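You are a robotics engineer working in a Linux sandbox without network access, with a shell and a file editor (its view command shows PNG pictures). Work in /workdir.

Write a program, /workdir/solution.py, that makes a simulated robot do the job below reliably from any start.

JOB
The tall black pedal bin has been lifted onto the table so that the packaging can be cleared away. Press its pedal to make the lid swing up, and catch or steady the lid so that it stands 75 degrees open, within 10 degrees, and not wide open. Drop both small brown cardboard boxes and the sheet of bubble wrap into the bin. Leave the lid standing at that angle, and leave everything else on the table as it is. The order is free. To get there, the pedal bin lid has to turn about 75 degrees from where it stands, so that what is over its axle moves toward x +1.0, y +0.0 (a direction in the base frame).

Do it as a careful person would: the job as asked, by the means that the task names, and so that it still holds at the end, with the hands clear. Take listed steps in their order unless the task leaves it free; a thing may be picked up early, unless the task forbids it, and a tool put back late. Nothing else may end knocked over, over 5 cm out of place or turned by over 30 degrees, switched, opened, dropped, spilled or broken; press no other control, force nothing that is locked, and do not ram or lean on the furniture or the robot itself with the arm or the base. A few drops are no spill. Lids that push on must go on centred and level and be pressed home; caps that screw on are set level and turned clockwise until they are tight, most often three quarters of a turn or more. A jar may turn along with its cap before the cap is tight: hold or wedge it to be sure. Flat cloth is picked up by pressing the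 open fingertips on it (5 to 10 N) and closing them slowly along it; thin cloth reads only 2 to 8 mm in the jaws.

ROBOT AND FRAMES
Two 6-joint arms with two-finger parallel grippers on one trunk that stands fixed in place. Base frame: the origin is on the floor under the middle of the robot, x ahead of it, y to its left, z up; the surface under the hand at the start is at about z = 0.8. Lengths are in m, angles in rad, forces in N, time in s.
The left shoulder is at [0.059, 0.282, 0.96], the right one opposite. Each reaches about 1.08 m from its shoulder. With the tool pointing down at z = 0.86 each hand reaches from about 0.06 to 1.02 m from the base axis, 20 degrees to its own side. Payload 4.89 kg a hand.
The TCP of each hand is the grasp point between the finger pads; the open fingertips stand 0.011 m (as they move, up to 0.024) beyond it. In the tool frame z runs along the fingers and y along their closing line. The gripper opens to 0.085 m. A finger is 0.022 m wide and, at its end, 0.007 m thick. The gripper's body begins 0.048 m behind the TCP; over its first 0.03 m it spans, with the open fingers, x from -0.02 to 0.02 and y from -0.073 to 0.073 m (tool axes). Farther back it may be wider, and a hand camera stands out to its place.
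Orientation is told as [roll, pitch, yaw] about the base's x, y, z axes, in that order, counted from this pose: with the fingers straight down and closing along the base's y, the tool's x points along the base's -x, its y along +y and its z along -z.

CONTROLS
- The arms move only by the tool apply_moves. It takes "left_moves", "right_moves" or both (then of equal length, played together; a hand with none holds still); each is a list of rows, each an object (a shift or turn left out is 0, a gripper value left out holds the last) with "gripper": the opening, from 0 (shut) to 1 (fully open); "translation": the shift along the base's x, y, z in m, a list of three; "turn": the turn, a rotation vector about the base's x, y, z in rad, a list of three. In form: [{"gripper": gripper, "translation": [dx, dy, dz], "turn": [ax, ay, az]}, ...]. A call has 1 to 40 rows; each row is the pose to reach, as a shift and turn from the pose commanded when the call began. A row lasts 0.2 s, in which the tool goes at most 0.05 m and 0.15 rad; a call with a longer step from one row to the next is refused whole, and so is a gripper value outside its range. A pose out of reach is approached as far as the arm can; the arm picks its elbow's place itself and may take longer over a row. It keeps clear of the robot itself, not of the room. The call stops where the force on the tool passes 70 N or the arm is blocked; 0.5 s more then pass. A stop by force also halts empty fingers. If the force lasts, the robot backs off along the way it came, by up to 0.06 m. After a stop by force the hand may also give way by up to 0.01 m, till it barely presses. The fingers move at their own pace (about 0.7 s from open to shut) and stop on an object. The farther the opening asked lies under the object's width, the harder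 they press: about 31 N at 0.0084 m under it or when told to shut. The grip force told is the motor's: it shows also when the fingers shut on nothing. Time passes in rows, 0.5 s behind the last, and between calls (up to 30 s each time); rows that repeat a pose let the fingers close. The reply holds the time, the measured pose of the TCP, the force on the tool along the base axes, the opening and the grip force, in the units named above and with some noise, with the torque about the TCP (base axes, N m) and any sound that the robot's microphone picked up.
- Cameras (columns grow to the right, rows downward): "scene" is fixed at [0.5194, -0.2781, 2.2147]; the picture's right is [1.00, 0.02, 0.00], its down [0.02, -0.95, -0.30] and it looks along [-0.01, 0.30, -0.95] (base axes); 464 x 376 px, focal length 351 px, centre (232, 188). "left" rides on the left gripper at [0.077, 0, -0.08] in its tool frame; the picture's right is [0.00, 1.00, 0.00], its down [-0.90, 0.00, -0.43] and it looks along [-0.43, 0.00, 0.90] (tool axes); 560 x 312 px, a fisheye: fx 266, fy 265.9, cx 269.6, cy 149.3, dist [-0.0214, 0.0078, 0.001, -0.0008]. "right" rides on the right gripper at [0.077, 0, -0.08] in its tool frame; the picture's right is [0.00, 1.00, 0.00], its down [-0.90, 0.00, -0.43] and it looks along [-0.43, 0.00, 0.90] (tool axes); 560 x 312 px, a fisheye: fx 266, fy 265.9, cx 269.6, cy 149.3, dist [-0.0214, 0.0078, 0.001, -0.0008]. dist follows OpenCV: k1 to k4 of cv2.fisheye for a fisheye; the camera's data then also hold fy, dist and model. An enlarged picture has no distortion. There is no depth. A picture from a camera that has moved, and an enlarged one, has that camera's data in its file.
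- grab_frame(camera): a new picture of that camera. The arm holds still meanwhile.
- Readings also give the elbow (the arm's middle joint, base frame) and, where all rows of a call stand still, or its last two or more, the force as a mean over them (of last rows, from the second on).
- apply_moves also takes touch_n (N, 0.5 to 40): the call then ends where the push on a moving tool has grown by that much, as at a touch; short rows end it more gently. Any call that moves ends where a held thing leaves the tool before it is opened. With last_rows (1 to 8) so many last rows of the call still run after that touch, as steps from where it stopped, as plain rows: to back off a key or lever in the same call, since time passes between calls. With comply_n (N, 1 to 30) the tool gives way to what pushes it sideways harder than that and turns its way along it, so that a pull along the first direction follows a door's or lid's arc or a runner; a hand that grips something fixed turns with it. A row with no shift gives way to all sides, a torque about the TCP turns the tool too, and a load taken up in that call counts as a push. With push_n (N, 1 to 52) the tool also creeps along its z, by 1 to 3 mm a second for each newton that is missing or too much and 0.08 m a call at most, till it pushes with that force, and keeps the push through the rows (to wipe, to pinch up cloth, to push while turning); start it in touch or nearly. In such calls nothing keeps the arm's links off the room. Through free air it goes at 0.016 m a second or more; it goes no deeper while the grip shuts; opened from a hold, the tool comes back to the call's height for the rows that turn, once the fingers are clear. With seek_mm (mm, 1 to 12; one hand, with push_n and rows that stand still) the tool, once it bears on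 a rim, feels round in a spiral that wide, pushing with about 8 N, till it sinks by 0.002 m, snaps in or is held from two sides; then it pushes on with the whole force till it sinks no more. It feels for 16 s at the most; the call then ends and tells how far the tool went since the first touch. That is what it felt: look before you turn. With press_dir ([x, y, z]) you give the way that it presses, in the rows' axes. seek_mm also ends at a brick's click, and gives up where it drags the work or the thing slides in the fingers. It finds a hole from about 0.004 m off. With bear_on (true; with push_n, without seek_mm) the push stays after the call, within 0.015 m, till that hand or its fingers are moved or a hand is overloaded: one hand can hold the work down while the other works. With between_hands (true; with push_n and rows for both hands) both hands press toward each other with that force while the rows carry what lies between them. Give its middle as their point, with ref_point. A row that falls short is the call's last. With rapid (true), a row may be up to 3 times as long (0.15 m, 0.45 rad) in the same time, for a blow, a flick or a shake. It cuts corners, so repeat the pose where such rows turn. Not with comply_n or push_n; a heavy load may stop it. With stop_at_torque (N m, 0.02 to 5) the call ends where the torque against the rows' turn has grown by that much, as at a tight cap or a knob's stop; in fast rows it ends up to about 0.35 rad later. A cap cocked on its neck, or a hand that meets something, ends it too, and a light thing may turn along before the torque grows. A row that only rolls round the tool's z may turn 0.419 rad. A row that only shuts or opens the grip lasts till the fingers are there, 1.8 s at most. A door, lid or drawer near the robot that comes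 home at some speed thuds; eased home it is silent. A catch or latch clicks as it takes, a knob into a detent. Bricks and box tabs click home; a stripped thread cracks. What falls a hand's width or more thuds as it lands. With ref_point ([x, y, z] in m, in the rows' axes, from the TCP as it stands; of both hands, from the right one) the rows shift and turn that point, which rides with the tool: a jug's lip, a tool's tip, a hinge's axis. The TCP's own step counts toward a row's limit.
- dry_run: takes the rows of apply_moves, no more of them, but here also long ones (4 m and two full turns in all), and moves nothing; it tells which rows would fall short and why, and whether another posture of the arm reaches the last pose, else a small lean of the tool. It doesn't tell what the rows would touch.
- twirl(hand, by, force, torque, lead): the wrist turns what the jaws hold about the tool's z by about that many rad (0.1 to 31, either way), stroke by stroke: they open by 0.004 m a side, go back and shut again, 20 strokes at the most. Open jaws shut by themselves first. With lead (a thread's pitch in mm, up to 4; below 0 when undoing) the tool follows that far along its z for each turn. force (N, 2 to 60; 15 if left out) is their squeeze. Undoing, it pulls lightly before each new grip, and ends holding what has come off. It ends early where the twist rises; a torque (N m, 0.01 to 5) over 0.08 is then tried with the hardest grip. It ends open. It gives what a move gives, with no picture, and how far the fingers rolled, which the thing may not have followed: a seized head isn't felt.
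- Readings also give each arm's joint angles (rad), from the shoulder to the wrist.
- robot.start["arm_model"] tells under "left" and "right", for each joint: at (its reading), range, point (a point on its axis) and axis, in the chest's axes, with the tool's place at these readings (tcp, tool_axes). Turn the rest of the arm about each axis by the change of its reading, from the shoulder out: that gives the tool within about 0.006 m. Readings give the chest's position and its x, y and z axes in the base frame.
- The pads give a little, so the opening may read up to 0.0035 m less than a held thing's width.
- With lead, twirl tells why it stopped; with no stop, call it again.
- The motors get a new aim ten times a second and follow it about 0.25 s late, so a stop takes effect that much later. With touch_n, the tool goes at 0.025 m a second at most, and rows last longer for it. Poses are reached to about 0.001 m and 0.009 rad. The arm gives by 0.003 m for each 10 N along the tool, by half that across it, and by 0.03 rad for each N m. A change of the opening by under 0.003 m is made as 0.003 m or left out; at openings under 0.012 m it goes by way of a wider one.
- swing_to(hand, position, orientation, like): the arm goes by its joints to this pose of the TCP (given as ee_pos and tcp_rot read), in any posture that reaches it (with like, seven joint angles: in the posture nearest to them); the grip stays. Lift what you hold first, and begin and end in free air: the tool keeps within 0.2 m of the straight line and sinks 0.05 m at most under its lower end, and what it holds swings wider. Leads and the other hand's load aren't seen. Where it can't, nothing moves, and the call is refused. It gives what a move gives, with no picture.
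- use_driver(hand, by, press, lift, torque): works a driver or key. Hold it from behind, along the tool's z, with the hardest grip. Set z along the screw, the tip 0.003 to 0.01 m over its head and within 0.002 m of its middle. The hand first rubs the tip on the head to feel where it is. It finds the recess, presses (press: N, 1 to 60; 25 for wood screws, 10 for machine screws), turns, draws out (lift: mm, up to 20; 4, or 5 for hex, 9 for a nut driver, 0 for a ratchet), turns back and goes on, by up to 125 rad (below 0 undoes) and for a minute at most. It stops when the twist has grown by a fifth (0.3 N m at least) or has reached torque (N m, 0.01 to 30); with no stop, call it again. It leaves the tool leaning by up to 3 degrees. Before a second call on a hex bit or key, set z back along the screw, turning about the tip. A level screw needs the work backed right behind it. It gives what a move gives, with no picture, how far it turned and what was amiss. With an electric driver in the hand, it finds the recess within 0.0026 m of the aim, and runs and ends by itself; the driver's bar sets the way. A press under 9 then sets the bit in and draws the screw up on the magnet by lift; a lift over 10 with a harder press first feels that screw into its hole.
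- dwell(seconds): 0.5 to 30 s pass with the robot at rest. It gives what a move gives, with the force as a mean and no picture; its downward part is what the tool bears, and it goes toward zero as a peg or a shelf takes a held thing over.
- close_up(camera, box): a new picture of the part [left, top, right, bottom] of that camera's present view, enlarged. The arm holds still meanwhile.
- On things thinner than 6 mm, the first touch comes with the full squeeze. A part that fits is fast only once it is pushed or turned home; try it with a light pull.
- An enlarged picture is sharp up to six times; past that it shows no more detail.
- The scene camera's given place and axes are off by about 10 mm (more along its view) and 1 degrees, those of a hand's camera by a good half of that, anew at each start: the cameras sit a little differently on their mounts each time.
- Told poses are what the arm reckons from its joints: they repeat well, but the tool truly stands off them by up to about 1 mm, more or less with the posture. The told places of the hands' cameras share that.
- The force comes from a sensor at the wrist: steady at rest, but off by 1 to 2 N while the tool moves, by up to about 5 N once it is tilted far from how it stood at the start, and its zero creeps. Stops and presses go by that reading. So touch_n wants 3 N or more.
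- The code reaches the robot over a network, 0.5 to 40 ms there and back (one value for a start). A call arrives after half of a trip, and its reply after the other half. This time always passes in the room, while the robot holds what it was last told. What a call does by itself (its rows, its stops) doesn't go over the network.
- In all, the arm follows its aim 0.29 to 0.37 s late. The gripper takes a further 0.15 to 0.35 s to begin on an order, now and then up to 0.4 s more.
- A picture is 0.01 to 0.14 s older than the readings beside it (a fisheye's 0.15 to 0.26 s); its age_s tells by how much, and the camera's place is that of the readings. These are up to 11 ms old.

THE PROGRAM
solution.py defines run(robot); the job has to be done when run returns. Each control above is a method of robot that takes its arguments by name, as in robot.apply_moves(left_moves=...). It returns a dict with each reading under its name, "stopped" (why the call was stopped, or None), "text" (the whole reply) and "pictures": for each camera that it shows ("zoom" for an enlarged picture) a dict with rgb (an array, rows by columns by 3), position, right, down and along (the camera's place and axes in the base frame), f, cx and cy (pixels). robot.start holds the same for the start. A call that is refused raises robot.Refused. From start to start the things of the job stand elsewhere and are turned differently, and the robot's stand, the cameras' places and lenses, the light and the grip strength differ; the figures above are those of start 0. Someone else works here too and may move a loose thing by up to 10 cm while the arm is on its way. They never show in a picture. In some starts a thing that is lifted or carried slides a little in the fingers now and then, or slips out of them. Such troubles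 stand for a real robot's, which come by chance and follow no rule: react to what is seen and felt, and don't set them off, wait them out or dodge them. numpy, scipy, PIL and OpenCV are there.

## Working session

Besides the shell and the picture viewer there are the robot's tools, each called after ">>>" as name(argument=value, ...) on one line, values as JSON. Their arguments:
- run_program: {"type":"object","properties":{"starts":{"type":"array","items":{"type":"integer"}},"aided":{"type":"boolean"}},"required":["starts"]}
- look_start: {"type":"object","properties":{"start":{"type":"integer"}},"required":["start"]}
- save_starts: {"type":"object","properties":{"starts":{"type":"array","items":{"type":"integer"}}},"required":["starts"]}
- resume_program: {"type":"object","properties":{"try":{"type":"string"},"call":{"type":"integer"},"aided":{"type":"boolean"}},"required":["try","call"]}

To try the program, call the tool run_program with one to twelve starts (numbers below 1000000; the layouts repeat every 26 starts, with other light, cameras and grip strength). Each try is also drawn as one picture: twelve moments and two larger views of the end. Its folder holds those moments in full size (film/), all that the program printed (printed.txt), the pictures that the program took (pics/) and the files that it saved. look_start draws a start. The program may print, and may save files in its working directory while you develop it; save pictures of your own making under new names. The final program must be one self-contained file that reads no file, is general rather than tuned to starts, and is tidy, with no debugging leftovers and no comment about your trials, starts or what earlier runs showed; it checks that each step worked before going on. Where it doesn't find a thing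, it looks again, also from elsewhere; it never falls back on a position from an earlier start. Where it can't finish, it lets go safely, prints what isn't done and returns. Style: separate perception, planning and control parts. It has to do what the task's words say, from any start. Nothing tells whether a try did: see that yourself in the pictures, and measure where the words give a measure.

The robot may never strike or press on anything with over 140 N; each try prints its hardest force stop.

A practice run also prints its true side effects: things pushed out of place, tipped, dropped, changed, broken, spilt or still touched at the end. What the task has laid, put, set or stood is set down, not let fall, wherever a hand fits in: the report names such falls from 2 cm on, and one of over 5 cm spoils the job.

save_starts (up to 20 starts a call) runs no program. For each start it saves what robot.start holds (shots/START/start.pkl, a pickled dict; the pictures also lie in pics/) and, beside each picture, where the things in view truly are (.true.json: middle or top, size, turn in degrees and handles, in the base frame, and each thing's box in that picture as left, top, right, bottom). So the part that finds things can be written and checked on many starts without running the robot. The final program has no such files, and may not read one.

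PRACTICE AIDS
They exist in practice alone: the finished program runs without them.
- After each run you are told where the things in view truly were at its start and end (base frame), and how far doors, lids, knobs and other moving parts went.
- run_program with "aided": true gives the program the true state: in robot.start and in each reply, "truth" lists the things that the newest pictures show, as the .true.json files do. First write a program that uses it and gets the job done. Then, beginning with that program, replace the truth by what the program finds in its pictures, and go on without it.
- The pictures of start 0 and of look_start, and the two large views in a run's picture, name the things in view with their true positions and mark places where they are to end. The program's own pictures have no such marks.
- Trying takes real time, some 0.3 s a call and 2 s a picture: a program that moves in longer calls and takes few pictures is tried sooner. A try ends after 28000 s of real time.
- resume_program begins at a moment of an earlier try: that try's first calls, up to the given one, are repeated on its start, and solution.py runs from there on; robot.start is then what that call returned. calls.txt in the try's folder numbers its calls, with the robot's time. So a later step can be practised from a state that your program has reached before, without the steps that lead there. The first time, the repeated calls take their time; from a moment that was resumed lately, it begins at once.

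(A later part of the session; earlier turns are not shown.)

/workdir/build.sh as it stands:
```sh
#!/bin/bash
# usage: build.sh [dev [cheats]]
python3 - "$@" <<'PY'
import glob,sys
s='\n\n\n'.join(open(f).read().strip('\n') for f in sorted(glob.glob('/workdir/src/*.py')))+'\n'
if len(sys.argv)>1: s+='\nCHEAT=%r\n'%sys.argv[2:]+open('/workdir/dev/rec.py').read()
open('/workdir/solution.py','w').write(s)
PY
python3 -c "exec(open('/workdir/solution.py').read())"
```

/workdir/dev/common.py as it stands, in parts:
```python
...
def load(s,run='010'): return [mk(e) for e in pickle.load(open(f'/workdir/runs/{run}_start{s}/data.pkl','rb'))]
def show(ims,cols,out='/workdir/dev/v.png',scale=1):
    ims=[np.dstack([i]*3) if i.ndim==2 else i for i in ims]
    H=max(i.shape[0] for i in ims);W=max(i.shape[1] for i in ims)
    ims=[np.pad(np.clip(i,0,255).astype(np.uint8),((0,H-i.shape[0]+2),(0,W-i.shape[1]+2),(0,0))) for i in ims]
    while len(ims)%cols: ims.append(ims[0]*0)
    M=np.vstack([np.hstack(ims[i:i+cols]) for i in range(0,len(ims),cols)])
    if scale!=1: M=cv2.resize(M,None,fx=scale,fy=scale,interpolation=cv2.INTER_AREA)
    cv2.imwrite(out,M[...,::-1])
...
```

>>> resume_program(try="030_start229", call=114, aided=true)

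```text
start 229: the program ran to its end; ended at 340 s after 2 calls; force stops 0; side effects: none; picture: runs/031_start229/film.png
truly, at the start (base frame, m): pedal middle [0.931, -0.008, 0.839], turned to -0.0 degrees (shut 0.0, open 6.0); pedal bin lid middle [0.782, 0.002, 1.163], turned to -0.0 degrees (shut 0.0, open 94.0); tamper box middle [0.749, -0.444, 0.834], turned -1.0 degrees; pedal bin middle [0.781, 0.002, 0.972], turned 86.0 degrees; bubble wrap middle [0.694, -0.269, 0.803], its own corners [[0.645, -0.172, 0.809], [0.647, -0.367, 0.809], [0.753, -0.37, 0.803], [0.745, -0.171, 0.803]], 100% lying open; basket box middle [0.477, -0.313, 0.832], turned -24.0 degrees; brew lever middle [0.647, 0.37, 1.048], turned to -0.0 degrees (shut 0.0, open 62.0); piston rod middle [0.832, 0.37, 1.072], slid to -0.0 (shut 0.0, open 0.036); basket box lid middle [0.479, -0.309, 0.864], turned to -0.0 degrees (shut 0.0, open 150.0); milk pitcher middle [0.43, 0.368, 0.847], turned -90.0 degrees; espresso cup middle [0.59, 0.25, 0.828], turned 110.0 degrees; portafilter middle [0.792, 0.418, 0.949], turned 130.0 degrees; espresso cup middle [0.575, 0.16, 0.828], turned 180.0 degrees; measuring jug middle [0.59, 0.53, 0.872], turned -78.0 degrees
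truly, at the end (base frame, m): pedal middle [0.931, -0.008, 0.839], turned to -0.0 degrees (shut 0.0, open 6.0); pedal bin lid middle [0.665, 0.01, 1.276], turned to 79.5 degrees (shut 0.0, open 94.0); tamper box middle [0.788, -0.063, 0.86], turned 8.0 degrees; pedal bin middle [0.781, 0.002, 0.972], turned 86.0 degrees; bubble wrap middle [0.778, 0.032, 0.833], its own corners [[0.864, 0.072, 0.865], [0.699, 0.079, 0.859], [0.674, -0.017, 0.84], [0.868, -0.026, 0.846]], 98% lying open; basket box middle [0.765, 0.042, 0.865], turned 1.0 degrees; basket box lid middle [0.763, 0.044, 0.897], turned to -0.0 degrees (shut 0.0, open 150.0); tamper box lid middle [0.792, -0.097, 0.861], turned to 0.0 degrees (shut 0.0, open 150.0); brew lever middle [0.647, 0.37, 1.048], turned to -0.0 degrees (shut 0.0, open 62.0); milk pitcher middle [0.43, 0.368, 0.847], turned -90.0 degrees; steam knob middle [0.95, 0.25, 1.028], turned to 0.0 degrees (shut 0.0, open 120.0); steam wand middle [0.901, 0.254, 0.984], turned to -0.0 degrees (shut 0.0, open 55.0); latte cup middle [0.806, -0.279, 0.839], turned -90.0 degrees
truly, parts that move: pedal turns from 0 (shut) to 6 (open) degrees: -0 at the start, -0 to 6.5 on the way, -0 at the end; pedal bin lid turns from 0 (shut) to 94 (open) degrees: -0 at the start, -0 to 79.6 on the way, 79.5 at the end; brew lever turns from 0 (shut) to 62 (open) degrees: -0 at the start, -0 to -0 on the way, -0 at the end; piston rod slides from 0 (shut) to 36 (open) mm: -0 at the start, -0 to -0 on the way, -0 at the end; basket box lid turns from 0 (shut) to 150 (open) degrees: -0 at the start, -0 to 0.3 on the way, -0 at the end; steam wand turns from 0 (shut) to 55 (open) degrees: -0 at the start, -0 to -0 on the way, -0 at the end; steam knob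 turns from 0 (shut) to 120 (open) degrees: 0 at the start, 0 to 0 on the way, 0 at the end; tamper box lid turns from 0 (shut) to 150 (open) degrees: -0 at the start, -0 to 6.9 on the way, 0 at the end
[('tamper box', [0.788, -0.063, 0.86]), ('bubble wrap', [0.778, 0.032, 0.833]), ('basket box', [0.765, 0.042, 0.865])]
```

```bash
cd /workdir && ./build.sh && md5sum solution.py
```

```text
5705eda11af037e6eecd8831a5918489  solution.py
```

>>> run_program(starts=[260,261,262,263,265,266,267,268,270,271])

```text
start 260: the program ran to its end; ended at 283 s after 114 calls; force stops 0; side effects: none; picture: runs/032_start260/film.png
truly, at the start (base frame, m): pedal middle [0.58, 0.22, 0.839], turned to -0.0 degrees (shut 0.0, open 6.0); pedal bin lid middle [0.729, 0.22, 1.163], turned to -0.0 degrees (shut 0.0, open 94.0); tamper box middle [0.737, -0.317, 0.834], turned 180.0 degrees; pedal bin middle [0.73, 0.22, 0.972], turned -90.0 degrees; bubble wrap middle [0.694, -0.019, 0.803], its own corners [[0.645, 0.078, 0.809], [0.647, -0.117, 0.809], [0.753, -0.12, 0.803], [0.745, 0.079, 0.803]], 100% lying open; basket box middle [0.308, -0.055, 0.832], turned 59.0 degrees; brew lever middle [0.647, 0.62, 1.048], turned to -0.0 degrees (shut 0.0, open 62.0); tamper cap middle [0.61, -0.43, 0.858], turned -90.0 degrees; espresso cup middle [0.575, 0.41, 0.828], turned 180.0 degrees; tamper box lid middle [0.737, -0.321, 0.868], turned to -0.0 degrees (shut 0.0, open 150.0); coffee tamper middle [0.61, -0.43, 0.831], turned -90.0 degrees
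truly, at the end (base frame, m): pedal middle [0.58, 0.22, 0.839], turned to -0.0 degrees (shut 0.0, open 6.0); pedal bin lid middle [0.846, 0.22, 1.276], turned to 79.7 degrees (shut 0.0, open 94.0); tamper box middle [0.688, 0.203, 0.865], turned -71.0 degrees; pedal bin middle [0.73, 0.22, 0.972], turned -90.0 degrees; bubble wrap middle [0.723, 0.221, 0.83], its own corners [[0.615, 0.216, 0.831], [0.786, 0.139, 0.85], [0.838, 0.231, 0.839], [0.656, 0.308, 0.827]], 100% lying open; basket box middle [0.692, 0.281, 0.861], turned 116.0 degrees; milk pitcher middle [0.43, 0.618, 0.847], turned -90.0 degrees; brew lever middle [0.647, 0.62, 1.048], turned to -0.0 degrees (shut 0.0, open 62.0)
truly, parts that move: pedal turns from 0 (shut) to 6 (open) degrees: -0 at the start, -0 to 6.5 on the way, -0 at the end; pedal bin lid turns from 0 (shut) to 94 (open) degrees: -0 at the start, -0 to 79.8 on the way, 79.7 at the end; brew lever turns from 0 (shut) to 62 (open) degrees: -0 at the start, -0 to -0 on the way, -0 at the end; tamper box lid turns from 0 (shut) to 150 (open) degrees: -0 at the start, -0 to 0.9 on the way, 0 at the end; basket box lid turns from 0 (shut) to 150 (open) degrees: -0 at the start, -0 to 0.1 on the way, 0.1 at the end; steam wand turns from 0 (shut) to 55 (open) degrees: -0 at the start, -0 to -0 on the way, -0 at the end; steam knob turns from 0 (shut) to 120 (open) degrees: 0 at the start, 0 to 0 on the way, 0 at the end; piston rod slides from 0 (shut) to 36 (open) mm: -0 at the start, -0 to -0 on the way, -0 at the end
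The lid stands at 81.3 degrees.

start 261: the program ran to its end; ended at 382 s after 169 calls; force stops 0; side effects: none; picture: runs/032_start261/film.png
truly, at the start (base frame, m): pedal middle [0.58, 0.22, 0.839], turned to -0.0 degrees (shut 0.0, open 6.0); pedal bin lid middle [0.729, 0.22, 1.163], turned to -0.0 degrees (shut 0.0, open 94.0); tamper box middle [0.766, -0.246, 0.834], turned 35.0 degrees; pedal bin middle [0.73, 0.22, 0.972], turned -90.0 degrees; bubble wrap middle [0.694, -0.019, 0.803], its own corners [[0.645, 0.078, 0.809], [0.647, -0.117, 0.809], [0.753, -0.12, 0.803], [0.745, 0.079, 0.803]], 100% lying open; basket box middle [0.338, -0.266, 0.832], turned 150.0 degrees; basket box lid middle [0.336, -0.27, 0.864], turned to -0.0 degrees (shut 0.0, open 150.0); brew lever middle [0.647, 0.62, 1.048], turned to -0.0 degrees (shut 0.0, open 62.0); tamper cap middle [0.61, -0.43, 0.858], turned -90.0 degrees; espresso cup middle [0.575, 0.41, 0.828], turned 180.0 degrees; coffee tamper middle [0.61, -0.43, 0.831], turned -90.0 degrees; tamper box lid middle [0.764, -0.242, 0.868], turned to -0.0 degrees (shut 0.0, open 150.0)
truly, at the end (base frame, m): pedal middle [0.58, 0.22, 0.839], turned to -0.0 degrees (shut 0.0, open 6.0); pedal bin lid middle [0.847, 0.22, 1.276], turned to 79.9 degrees (shut 0.0, open 94.0); tamper box middle [0.751, 0.167, 0.863], turned -17.0 degrees; pedal bin middle [0.73, 0.22, 0.972], turned -90.0 degrees; bubble wrap middle [0.73, 0.226, 0.828], its own corners [[0.625, 0.242, 0.833], [0.778, 0.13, 0.827], [0.845, 0.213, 0.826], [0.681, 0.324, 0.827]], 100% lying open; basket box middle [0.696, 0.272, 0.864], turned 85.0 degrees; milk pitcher middle [0.43, 0.618, 0.847], turned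 -90.0 degrees; brew lever middle [0.647, 0.62, 1.048], turned to -0.0 degrees (shut 0.0, open 62.0)
truly, parts that move: pedal turns from 0 (shut) to 6 (open) degrees: -0 at the start, -0 to 6.5 on the way, -0 at the end; pedal bin lid turns from 0 (shut) to 94 (open) degrees: -0 at the start, -0 to 80 on the way, 79.9 at the end; basket box lid turns from 0 (shut) to 150 (open) degrees: -0 at the start, -0 to 8.5 on the way, 1.1 at the end; brew lever turns from 0 (shut) to 62 (open) degrees: -0 at the start, -0 to -0 on the way, -0 at the end; tamper box lid turns from 0 (shut) to 150 (open) degrees: -0 at the start, -0 to 0.4 on the way, 0.2 at the end
Looking again, as the right hand's move stopped in row 8 (right hand): the held thing left the tool.
Looking again, as the box slipped out of the fingers.
Looking again, as the right hand's move stopped in row 9 (right hand): the held thing left the tool.
Looking again, as the box slipped out of the fingers.
Looking again, as the fingers met something on their way to the box.
The lid stands at 81.1 degrees.

start 262: the program ran to its end; ended at 279 s after 114 calls; force stops 0; side effects: none; picture: runs/032_start262/film.png
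truly, at the start (base frame, m): pedal middle [0.571, 0.245, 0.839], turned to -0.0 degrees (shut 0.0, open 6.0); pedal bin lid middle [0.719, 0.231, 1.163], turned to -0.0 degrees (shut 0.0, open 94.0); tamper box middle [0.643, -0.263, 0.834], turned 138.0 degrees; pedal bin middle [0.72, 0.231, 0.972], turned -95.0 degrees; bubble wrap middle [0.644, -0.069, 0.803], its own corners [[0.595, 0.028, 0.809], [0.597, -0.167, 0.809], [0.703, -0.17, 0.803], [0.695, 0.029, 0.803]], 100% lying open; basket box middle [0.467, -0.12, 0.832], turned 84.0 degrees; brew lever middle [0.597, 0.57, 1.048], turned to -0.0 degrees (shut 0.0, open 62.0); tamper box lid middle [0.64, -0.266, 0.868], turned to -0.0 degrees (shut 0.0, open 150.0); basket box lid middle [0.463, -0.12, 0.864], turned to -0.0 degrees (shut 0.0, open 150.0); espresso cup middle [0.525, 0.36, 0.828], turned 180.0 degrees; tamper cap middle [0.56, -0.48, 0.858], turned -90.0 degrees; piston rod middle [0.782, 0.57, 1.072], slid to -0.0 (shut 0.0, open 0.036); espresso cup middle [0.54, 0.45, 0.828], turned 110.0 degrees; coffee tamper middle [0.56, -0.48, 0.831], turned -90.0 degrees
truly, at the end (base frame, m): pedal middle [0.571, 0.245, 0.839], turned to -0.0 degrees (shut 0.0, open 6.0); pedal bin lid middle [0.837, 0.22, 1.276], turned to 80.3 degrees (shut 0.0, open 94.0); tamper box middle [0.676, 0.289, 0.863], turned -81.0 degrees; pedal bin middle [0.72, 0.231, 0.972], turned -95.0 degrees; bubble wrap middle [0.748, 0.218, 0.833], its own corners [[0.66, 0.276, 0.827], [0.748, 0.12, 0.866], [0.823, 0.186, 0.882], [0.747, 0.326, 0.829]], 97% lying open; basket box middle [0.736, 0.218, 0.864], turned -127.0 degrees; brew lever middle [0.597, 0.57, 1.048], turned to -0.0 degrees (shut 0.0, open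 62.0); milk pitcher middle [0.38, 0.568, 0.847], turned -90.0 degrees; tamper cap middle [0.56, -0.48, 0.858], turned -90.0 degrees; espresso cup middle [0.525, 0.36, 0.828], turned 180.0 degrees; espresso cup middle [0.54, 0.45, 0.828], turned 110.0 degrees
truly, parts that move: pedal turns from 0 (shut) to 6 (open) degrees: -0 at the start, -0 to 6.5 on the way, -0 at the end; pedal bin lid turns from 0 (shut) to 94 (open) degrees: -0 at the start, -0 to 80.4 on the way, 80.3 at the end; brew lever turns from 0 (shut) to 62 (open) degrees: -0 at the start, -0 to -0 on the way, -0 at the end; tamper box lid turns from 0 (shut) to 150 (open) degrees: -0 at the start, -0 to -0 on the way, -0 at the end; basket box lid turns from 0 (shut) to 150 (open) degrees: -0 at the start, -0 to 3.8 on the way, -0 at the end; piston rod slides from 0 (shut) to 36 (open) mm: -0 at the start, -0 to -0 on the way, -0 at the end; steam wand turns from 0 (shut) to 55 (open) degrees: -0 at the start, -0 to -0 on the way, -0 at the end; steam knob turns from 0 (shut) to 120 (open) degrees: 0 at the start, 0 to 0 on the way, 0 at the end
The lid stands at 80.9 degrees.

start 263: the program ran to its end; ended at 298 s after 123 calls; force stops 0; side effects: none; picture: runs/032_start263/film.png
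truly, at the start (base frame, m): pedal middle [0.53, 0.22, 0.839], turned to -0.0 degrees (shut 0.0, open 6.0); pedal bin lid middle [0.679, 0.22, 1.163], turned to -0.0 degrees (shut 0.0, open 94.0); tamper box middle [0.924, -0.112, 0.834], turned 89.0 degrees; pedal bin middle [0.68, 0.22, 0.972], turned -90.0 degrees; bubble wrap middle [0.644, -0.019, 0.803], its own corners [[0.595, 0.078, 0.809], [0.597, -0.117, 0.809], [0.703, -0.12, 0.803], [0.695, 0.079, 0.803]], 100% lying open; basket box middle [0.344, -0.359, 0.832], turned 73.0 degrees; brew lever middle [0.597, 0.62, 1.048], turned to -0.0 degrees (shut 0.0, open 62.0); tamper cap middle [0.56, -0.43, 0.858], turned -90.0 degrees; basket box lid middle [0.34, -0.358, 0.864], turned to -0.0 degrees (shut 0.0, open 150.0); espresso cup middle [0.525, 0.41, 0.828], turned 180.0 degrees; coffee tamper middle [0.56, -0.43, 0.831], turned -90.0 degrees
truly, at the end (base frame, m): pedal middle [0.53, 0.22, 0.839], turned to -0.0 degrees (shut 0.0, open 6.0); pedal bin lid middle [0.8, 0.22, 1.276], turned to 81.5 degrees (shut 0.0, open 94.0); tamper box middle [0.675, 0.184, 0.866], turned -176.0 degrees; pedal bin middle [0.68, 0.22, 0.972], turned -90.0 degrees; bubble wrap middle [0.68, 0.222, 0.829], its own corners [[0.577, 0.227, 0.852], [0.737, 0.131, 0.83], [0.796, 0.219, 0.83], [0.623, 0.315, 0.84]], 100% lying open; basket box middle [0.723, 0.27, 0.862], turned -128.0 degrees; brew lever middle [0.597, 0.62, 1.048], turned to -0.0 degrees (shut 0.0, open 62.0); milk pitcher middle [0.38, 0.618, 0.847], turned -90.0 degrees; tamper cap middle [0.56, -0.43, 0.858], turned -90.0 degrees; espresso cup middle [0.525, 0.41, 0.828], turned 180.0 degrees
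truly, parts that move: pedal turns from 0 (shut) to 6 (open) degrees: -0 at the start, -0 to 6.5 on the way, -0 at the end; pedal bin lid turns from 0 (shut) to 94 (open) degrees: -0 at the start, -0 to 81.6 on the way, 81.5 at the end; brew lever turns from 0 (shut) to 62 (open) degrees: -0 at the start, -0 to -0 on the way, -0 at the end; basket box lid turns from 0 (shut) to 150 (open) degrees: -0 at the start, -0 to -0 on the way, -0 at the end; steam wand turns from 0 (shut) to 55 (open) degrees: -0 at the start, -0 to -0 on the way, -0 at the end; tamper box lid turns from 0 (shut) to 150 (open) degrees: -0 at the start, -0 to -0 on the way, -0 at the end; steam knob turns from 0 (shut) to 120 (open) degrees: 0 at the start, 0 to 0 on the way, 0 at the end; piston rod slides from 0 (shut) to 36 (open) mm: -0 at the start, -0 to -0 on the way, -0 at the end
The lid stands at 81.1 degrees.

start 265: the program ran to its end; ended at 325 s after 133 calls; force stops 0; side effects: none; picture: runs/032_start265/film.png
truly, at the start (base frame, m): pedal middle [0.58, 0.22, 0.839], turned to -0.0 degrees (shut 0.0, open 6.0); pedal bin lid middle [0.729, 0.22, 1.163], turned to -0.0 degrees (shut 0.0, open 94.0); tamper box middle [0.709, -0.204, 0.834], turned -127.0 degrees; pedal bin middle [0.73, 0.22, 0.972], turned -90.0 degrees; bubble wrap middle [0.694, -0.019, 0.803], its own corners [[0.645, 0.078, 0.809], [0.647, -0.117, 0.809], [0.753, -0.12, 0.803], [0.745, 0.079, 0.803]], 100% lying open; basket box middle [0.451, -0.214, 0.832], turned -126.0 degrees; basket box lid middle [0.455, -0.217, 0.864], turned to -0.0 degrees (shut 0.0, open 150.0); brew lever middle [0.647, 0.62, 1.048], turned to -0.0 degrees (shut 0.0, open 62.0); tamper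 cap middle [0.61, -0.43, 0.858], turned -90.0 degrees; tamper box lid middle [0.712, -0.207, 0.868], turned to -0.0 degrees (shut 0.0, open 150.0); espresso cup middle [0.575, 0.41, 0.828], turned 180.0 degrees; coffee tamper middle [0.61, -0.43, 0.831], turned -90.0 degrees
truly, at the end (base frame, m): pedal middle [0.58, 0.22, 0.839], turned to -0.0 degrees (shut 0.0, open 6.0); pedal bin lid middle [0.849, 0.22, 1.276], turned to 81.0 degrees (shut 0.0, open 94.0); tamper box middle [0.771, 0.187, 0.865], turned 116.0 degrees; pedal bin middle [0.73, 0.22, 0.972], turned -90.0 degrees; basket box middle [0.704, 0.274, 0.863], turned 74.0 degrees; milk pitcher middle [0.43, 0.618, 0.847], turned -90.0 degrees; brew lever middle [0.647, 0.62, 1.048], turned to -0.0 degrees (shut 0.0, open 62.0)
truly, parts that move: pedal turns from 0 (shut) to 6 (open) degrees: -0 at the start, -0 to 6.5 on the way, -0 at the end; pedal bin lid turns from 0 (shut) to 94 (open) degrees: -0 at the start, -0 to 81.2 on the way, 81 at the end; basket box lid turns from 0 (shut) to 150 (open) degrees: -0 at the start, -0 to 0.1 on the way, -0 at the end; brew lever turns from 0 (shut) to 62 (open) degrees: -0 at the start, -0 to -0 on the way, -0 at the end; tamper box lid turns from 0 (shut) to 150 (open) degrees: -0 at the start, -0 to 8.6 on the way, -0 at the end; steam wand turns from 0 (shut) to 55 (open) degrees: -0 at the start, -0 to -0 on the way, -0 at the end; steam knob turns from 0 (shut) to 120 (open) degrees: 0 at the start, 0 to 0 on the way, 0 at the end; piston rod slides from 0 (shut) to 36 (open) mm: -0 at the start, -0 to -0 on the way, -0 at the end
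Looking again, as the left hand's move stopped in row 17 (left hand): the held thing left the tool.
Looking again, as the box slipped out of the fingers.
The lid stands at 80.9 degrees.

start 266: the program ran to its end; ended at 288 s after 114 calls; force stops 0; side effects: none; picture: runs/032_start266/film.png
truly, at the start (base frame, m): pedal middle [0.53, 0.22, 0.839], turned to -0.0 degrees (shut 0.0, open 6.0); pedal bin lid middle [0.679, 0.22, 1.163], turned to -0.0 degrees (shut 0.0, open 94.0); tamper box middle [0.688, -0.266, 0.834], turned -69.0 degrees; pedal bin middle [0.68, 0.22, 0.972], turned -90.0 degrees; bubble wrap middle [0.644, -0.019, 0.803], its own corners [[0.595, 0.078, 0.809], [0.597, -0.117, 0.809], [0.703, -0.12, 0.803], [0.695, 0.079, 0.803]], 100% lying open; basket box middle [0.468, -0.087, 0.832], turned -20.0 degrees; tamper cap middle [0.56, -0.43, 0.858], turned -90.0 degrees; tamper box lid middle [0.692, -0.264, 0.868], turned to -0.0 degrees (shut 0.0, open 150.0); basket box lid middle [0.47, -0.083, 0.864], turned to -0.0 degrees (shut 0.0, open 150.0); coffee tamper middle [0.56, -0.43, 0.831], turned -90.0 degrees
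truly, at the end (base frame, m): pedal middle [0.53, 0.22, 0.839], turned to -0.0 degrees (shut 0.0, open 6.0); pedal bin lid middle [0.798, 0.22, 1.276], turned to 80.3 degrees (shut 0.0, open 94.0); tamper box middle [0.677, 0.286, 0.862], turned -1.0 degrees; pedal bin middle [0.68, 0.22, 0.972], turned -90.0 degrees; bubble wrap middle [0.677, 0.228, 0.831], its own corners [[0.574, 0.231, 0.852], [0.734, 0.138, 0.833], [0.793, 0.227, 0.827], [0.621, 0.316, 0.841]], 100% lying open; basket box middle [0.753, 0.213, 0.863], turned 162.0 degrees; brew lever middle [0.597, 0.62, 1.048], turned to -0.0 degrees (shut 0.0, open 62.0); milk pitcher middle [0.38, 0.618, 0.847], turned -90.0 degrees; tamper cap middle [0.56, -0.43, 0.858], turned -90.0 degrees; espresso cup middle [0.525, 0.41, 0.828], turned 180.0 degrees
truly, parts that move: pedal turns from 0 (shut) to 6 (open) degrees: -0 at the start, -0 to 6.5 on the way, -0 at the end; pedal bin lid turns from 0 (shut) to 94 (open) degrees: -0 at the start, -0 to 80.4 on the way, 80.3 at the end; tamper box lid turns from 0 (shut) to 150 (open) degrees: -0 at the start, -0 to 1.6 on the way, 1.6 at the end; basket box lid turns from 0 (shut) to 150 (open) degrees: -0 at the start, -0 to -0 on the way, 0 at the end; brew lever turns from 0 (shut) to 62 (open) degrees: -0 at the start, -0 to -0 on the way, -0 at the end; steam wand turns from 0 (shut) to 55 (open) degrees: -0 at the start, -0 to -0 on the way, -0 at the end; steam knob turns from 0 (shut) to 120 (open) degrees: 0 at the start, 0 to 0 on the way, 0 at the end; piston rod slides from 0 (shut) to 36 (open) mm: -0 at the start, -0 to -0 on the way, -0 at the end
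The lid stands at 80.9 degrees.

start 267: the program ran to its end; ended at 305 s after 123 calls; force stops 0; side effects: none; picture: runs/032_start267/film.png
truly, at the start (base frame, m): pedal middle [0.53, 0.22, 0.839], turned to -0.0 degrees (shut 0.0, open 6.0); pedal bin lid middle [0.679, 0.22, 1.163], turned to -0.0 degrees (shut 0.0, open 94.0); tamper box middle [0.726, -0.257, 0.834], turned -108.0 degrees; pedal bin middle [0.68, 0.22, 0.972], turned -90.0 degrees; bubble wrap middle [0.644, -0.019, 0.803], its own corners [[0.595, 0.078, 0.809], [0.597, -0.117, 0.809], [0.703, -0.12, 0.803], [0.695, 0.079, 0.803]], 100% lying open; basket box middle [0.626, -0.222, 0.832], turned -176.0 degrees; basket box lid middle [0.626, -0.226, 0.864], turned to -0.0 degrees (shut 0.0, open 150.0); brew lever middle [0.597, 0.62, 1.048], turned to -0.0 degrees (shut 0.0, open 62.0); tamper cap middle [0.56, -0.43, 0.858], turned -90.0 degrees; espresso cup middle [0.525, 0.41, 0.828], turned 180.0 degrees; tamper box lid middle [0.73, -0.258, 0.868], turned to -0.0 degrees (shut 0.0, open 150.0); coffee tamper middle [0.56, -0.43, 0.831], turned -90.0 degrees
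truly, at the end (base frame, m): pedal middle [0.53, 0.22, 0.839], turned to -0.0 degrees (shut 0.0, open 6.0); pedal bin lid middle [0.797, 0.22, 1.276], turned to 80.1 degrees (shut 0.0, open 94.0); tamper box middle [0.677, 0.192, 0.864], turned -117.0 degrees; pedal bin middle [0.68, 0.22, 0.972], turned -90.0 degrees; bubble wrap middle [0.675, 0.211, 0.829], its own corners [[0.573, 0.22, 0.852], [0.731, 0.119, 0.832], [0.791, 0.207, 0.827], [0.619, 0.305, 0.835]], 100% lying open; basket box middle [0.703, 0.29, 0.861], turned -111.0 degrees; brew lever middle [0.597, 0.62, 1.048], turned to -0.0 degrees (shut 0.0, open 62.0); milk pitcher middle [0.38, 0.618, 0.847], turned -90.0 degrees; tamper cap middle [0.56, -0.43, 0.858], turned -90.0 degrees; espresso cup middle [0.525, 0.41, 0.828], turned 180.0 degrees; espresso cup middle [0.54, 0.5, 0.828], turned 110.0 degrees
truly, parts that move: pedal turns from 0 (shut) to 6 (open) degrees: -0 at the start, -0 to 6.5 on the way, -0 at the end; pedal bin lid turns from 0 (shut) to 94 (open) degrees: -0 at the start, -0 to 80.2 on the way, 80.1 at the end; basket box lid turns from 0 (shut) to 150 (open) degrees: -0 at the start, -0 to 0.1 on the way, 0.1 at the end; brew lever turns from 0 (shut) to 62 (open) degrees: -0 at the start, -0 to -0 on the way, -0 at the end; tamper box lid turns from 0 (shut) to 150 (open) degrees: -0 at the start, -0 to 3.4 on the way, -0 at the end; steam wand turns from 0 (shut) to 55 (open) degrees: -0 at the start, -0 to -0 on the way, -0 at the end; steam knob turns from 0 (shut) to 120 (open) degrees: 0 at the start, 0 to 0 on the way, 0 at the end; piston rod slides from 0 (shut) to 36 (open) mm: -0 at the start, -0 to -0 on the way, -0 at the end
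The lid stands at 80.9 degrees.

start 268: the program ran to its end; ended at 279 s after 113 calls; force stops 0; side effects: none; picture: runs/032_start268/film.png
truly, at the start (base frame, m): pedal middle [0.63, 0.22, 0.839], turned to -0.0 degrees (shut 0.0, open 6.0); pedal bin lid middle [0.779, 0.22, 1.163], turned to -0.0 degrees (shut 0.0, open 94.0); tamper box middle [0.696, -0.242, 0.834], turned 145.0 degrees; pedal bin middle [0.78, 0.22, 0.972], turned -90.0 degrees; bubble wrap middle [0.744, -0.019, 0.803], its own corners [[0.695, 0.078, 0.809], [0.697, -0.117, 0.809], [0.803, -0.12, 0.803], [0.795, 0.079, 0.803]], 100% lying open; basket box middle [0.519, -0.055, 0.832], turned 83.0 degrees; tamper box lid middle [0.694, -0.246, 0.868], turned to -0.0 degrees (shut 0.0, open 150.0); tamper cap middle [0.66, -0.43, 0.858], turned -90.0 degrees; brew lever middle [0.697, 0.62, 1.048], turned to -0.0 degrees (shut 0.0, open 62.0); basket box lid middle [0.515, -0.054, 0.864], turned to -0.0 degrees (shut 0.0, open 150.0); espresso cup middle [0.625, 0.41, 0.828], turned 180.0 degrees
truly, at the end (base frame, m): pedal middle [0.63, 0.22, 0.839], turned to -0.0 degrees (shut 0.0, open 6.0); pedal bin lid middle [0.897, 0.22, 1.276], turned to 80.0 degrees (shut 0.0, open 94.0); tamper box middle [0.749, 0.18, 0.93], turned 149.0 degrees; pedal bin middle [0.78, 0.22, 0.972], turned -90.0 degrees; bubble wrap middle [0.777, 0.217, 0.83], its own corners [[0.679, 0.242, 0.855], [0.814, 0.116, 0.829], [0.89, 0.19, 0.827], [0.741, 0.32, 0.842]], 100% lying open; milk pitcher middle [0.48, 0.618, 0.847], turned -90.0 degrees
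truly, parts that move: pedal turns from 0 (shut) to 6 (open) degrees: -0 at the start, -0 to 6.5 on the way, -0 at the end; pedal bin lid turns from 0 (shut) to 94 (open) degrees: -0 at the start, -0 to 80.1 on the way, 80 at the end; tamper box lid turns from 0 (shut) to 150 (open) degrees: -0 at the start, -0 to -0 on the way, -0 at the end; brew lever turns from 0 (shut) to 62 (open) degrees: -0 at the start, -0 to -0 on the way, -0 at the end; basket box lid turns from 0 (shut) to 150 (open) degrees: -0 at the start, -0 to -0 on the way, -0 at the end; steam wand turns from 0 (shut) to 55 (open) degrees: -0 at the start, -0 to -0 on the way, -0 at the end; steam knob turns from 0 (shut) to 120 (open) degrees: 0 at the start, 0 to 0 on the way, 0 at the end; piston rod slides from 0 (shut) to 36 (open) mm: -0 at the start, -0 to -0 on the way, -0 at the end
The lid stands at 80.9 degrees.

start 270: the program ran to its end; ended at 299 s after 123 calls; force stops 0; side effects: none; picture: runs/032_start270/film.png
truly, at the start (base frame, m): pedal middle [0.53, 0.27, 0.839], turned to -0.0 degrees (shut 0.0, open 6.0); pedal bin lid middle [0.679, 0.27, 1.163], turned to -0.0 degrees (shut 0.0, open 94.0); tamper box middle [0.695, -0.171, 0.834], turned -168.0 degrees; pedal bin middle [0.68, 0.27, 0.972], turned -90.0 degrees; bubble wrap middle [0.644, 0.031, 0.803], its own corners [[0.595, 0.128, 0.809], [0.597, -0.067, 0.809], [0.703, -0.07, 0.803], [0.695, 0.129, 0.803]], 100% lying open; basket box middle [0.432, 0.016, 0.832], turned -128.0 degrees; tamper cap middle [0.56, -0.38, 0.858], turned -90.0 degrees; coffee tamper middle [0.56, -0.38, 0.831], turned -90.0 degrees; tamper box lid middle [0.696, -0.175, 0.868], turned to -0.0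 degrees (shut 0.0, open 150.0); tamping mat middle [0.56, -0.38, 0.803], turned -86.0 degrees
truly, at the end (base frame, m): pedal middle [0.53, 0.27, 0.839], turned to -0.0 degrees (shut 0.0, open 6.0); pedal bin lid middle [0.797, 0.27, 1.276], turned to 80.1 degrees (shut 0.0, open 94.0); pedal bin middle [0.68, 0.27, 0.972], turned -90.0 degrees; bubble wrap middle [0.674, 0.271, 0.831], its own corners [[0.573, 0.255, 0.853], [0.747, 0.195, 0.844], [0.789, 0.292, 0.831], [0.6, 0.351, 0.839]], 100% lying open; basket box middle [0.705, 0.333, 0.862], turned 66.0 degrees; brew lever middle [0.597, 0.67, 1.048], turned to -0.0 degrees (shut 0.0, open 62.0); tamper cap middle [0.56, -0.38, 0.858], turned -90.0 degrees; milk pitcher middle [0.38, 0.668, 0.847], turned -90.0 degrees; espresso cup middle [0.525, 0.46, 0.828], turned 180.0 degrees
truly, parts that move: pedal turns from 0 (shut) to 6 (open) degrees: -0 at the start, -0 to 6.5 on the way, -0 at the end; pedal bin lid turns from 0 (shut) to 94 (open) degrees: -0 at the start, -0 to 80.2 on the way, 80.1 at the end; tamper box lid turns from 0 (shut) to 150 (open) degrees: -0 at the start, -0 to 0.1 on the way, -0 at the end; basket box lid turns from 0 (shut) to 150 (open) degrees: -0 at the start, -0 to 0.1 on the way, 0.1 at the end; brew lever turns from 0 (shut) to 62 (open) degrees: -0 at the start, -0 to -0 on the way, -0 at the end; steam wand turns from 0 (shut) to 55 (open) degrees: -0 at the start, -0 to -0 on the way, -0 at the end; steam knob turns from 0 (shut) to 120 (open) degrees: 0 at the start, 0 to 0 on the way, 0 at the end; piston rod slides from 0 (shut) to 36 (open) mm: -0 at the start, -0 to -0 on the way, -0 at the end
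The lid stands at 80.8 degrees.

start 271: the program ran to its end; ended at 288 s after 118 calls; force stops 0; side effects: none; picture: runs/032_start271/film.png
truly, at the start (base frame, m): pedal middle [0.58, 0.17, 0.839], turned to -0.0 degrees (shut 0.0, open 6.0); pedal bin lid middle [0.729, 0.17, 1.163], turned to -0.0 degrees (shut 0.0, open 94.0); tamper box middle [0.929, -0.201, 0.834], turned 15.0 degrees; pedal bin middle [0.73, 0.17, 0.972], turned -90.0 degrees; bubble wrap middle [0.694, -0.069, 0.803], its own corners [[0.645, 0.028, 0.809], [0.647, -0.167, 0.809], [0.753, -0.17, 0.803], [0.745, 0.029, 0.803]], 100% lying open; basket box middle [0.343, -0.272, 0.832], turned 104.0 degrees; brew lever middle [0.647, 0.57, 1.048], turned to -0.0 degrees (shut 0.0, open 62.0); basket box lid middle [0.339, -0.273, 0.864], turned to -0.0 degrees (shut 0.0, open 150.0); espresso cup middle [0.575, 0.36, 0.828], turned 180.0 degrees; tamper cap middle [0.61, -0.48, 0.858], turned -90.0 degrees; espresso cup middle [0.59, 0.45, 0.828], turned 110.0 degrees
truly, at the end (base frame, m): pedal middle [0.58, 0.17, 0.839], turned to -0.0 degrees (shut 0.0, open 6.0); pedal bin lid middle [0.849, 0.17, 1.276], turned to 80.8 degrees (shut 0.0, open 94.0); tamper box middle [0.69, 0.124, 0.866], turned -159.0 degrees; pedal bin middle [0.73, 0.17, 0.972], turned -90.0 degrees; bubble wrap middle [0.716, 0.153, 0.831], its own corners [[0.616, 0.179, 0.85], [0.751, 0.059, 0.856], [0.829, 0.127, 0.836], [0.679, 0.256, 0.837]], 100% lying open; basket box middle [0.761, 0.193, 0.861], turned 121.0 degrees; milk pitcher middle [0.43, 0.568, 0.847], turned -90.0 degrees; brew lever middle [0.647, 0.57, 1.048], turned to -0.0 degrees (shut 0.0, open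 62.0)
truly, parts that move: pedal turns from 0 (shut) to 6 (open) degrees: -0 at the start, -0 to 6.5 on the way, -0 at the end; pedal bin lid turns from 0 (shut) to 94 (open) degrees: -0 at the start, -0 to 80.9 on the way, 80.8 at the end; brew lever turns from 0 (shut) to 62 (open) degrees: -0 at the start, -0 to -0 on the way, -0 at the end; basket box lid turns from 0 (shut) to 150 (open) degrees: -0 at the start, -0 to -0 on the way, -0 at the end; steam wand turns from 0 (shut) to 55 (open) degrees: -0 at the start, -0 to -0 on the way, -0 at the end; tamper box lid turns from 0 (shut) to 150 (open) degrees: -0 at the start, -0 to -0 on the way, -0 at the end; steam knob turns from 0 (shut) to 120 (open) degrees: 0 at the start, 0 to 0 on the way, 0 at the end; piston rod slides from 0 (shut) to 36 (open) mm: -0 at the start, -0 to -0 on the way, -0 at the end
The lid stands at 80.9 degrees.
```

```bash
cd /workdir && python3 - <<'E'
import glob,cv2,numpy as np
rows=[]
for s in (265,268,270):
    p=sorted(glob.glob(f'runs/032_start{s}/pics/*.png'))
    f=sorted(glob.glob(f'runs/032_start{s}/film/*.png'))
    print(s,p[-6:],f[-1])
    ims=[cv2.imread(f[-1]),cv2.imread(p[-5])]
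    ims=[cv2.resize(i,(int(i.shape[1]*376/i.shape[0]),376)) for i in ims]
    ims[1]=(255*(ims[1]/255.)**0.6).astype(np.uint8)
    cv2.putText(ims[0],str(s),(5,20),0,0.7,(0,255,255),2)
    W=480; rows.append(np.vstack([np.pad(i[:,:W],((0,0),(0,W-i[:,:W].shape[1]),(0,0))) for i in ims]))
cv2.imwrite('dev/v.png',np.hstack(rows))
E
```

```text
265 ['runs/032_start265/pics/152_zoom.png', 'runs/032_start265/pics/158_zoom.png', 'runs/032_start265/pics/159_zoom.png', 'runs/032_start265/pics/160_zoom.png', 'runs/032_start265/pics/161_zoom.png', 'runs/032_start265/pics/162_zoom.png'] runs/032_start265/film/11_325s.png
268 ['runs/032_start268/pics/130_zoom.png', 'runs/032_start268/pics/136_zoom.png', 'runs/032_start268/pics/137_zoom.png', 'runs/032_start268/pics/138_zoom.png', 'runs/032_start268/pics/139_zoom.png', 'runs/032_start268/pics/140_zoom.png'] runs/032_start268/film/11_279s.png
270 ['runs/032_start270/pics/141_zoom.png', 'runs/032_start270/pics/146_zoom.png', 'runs/032_start270/pics/147_zoom.png', 'runs/032_start270/pics/148_zoom.png', 'runs/032_start270/pics/149_zoom.png', 'runs/032_start270/pics/150_zoom.png'] runs/032_start270/film/11_299s.png
```

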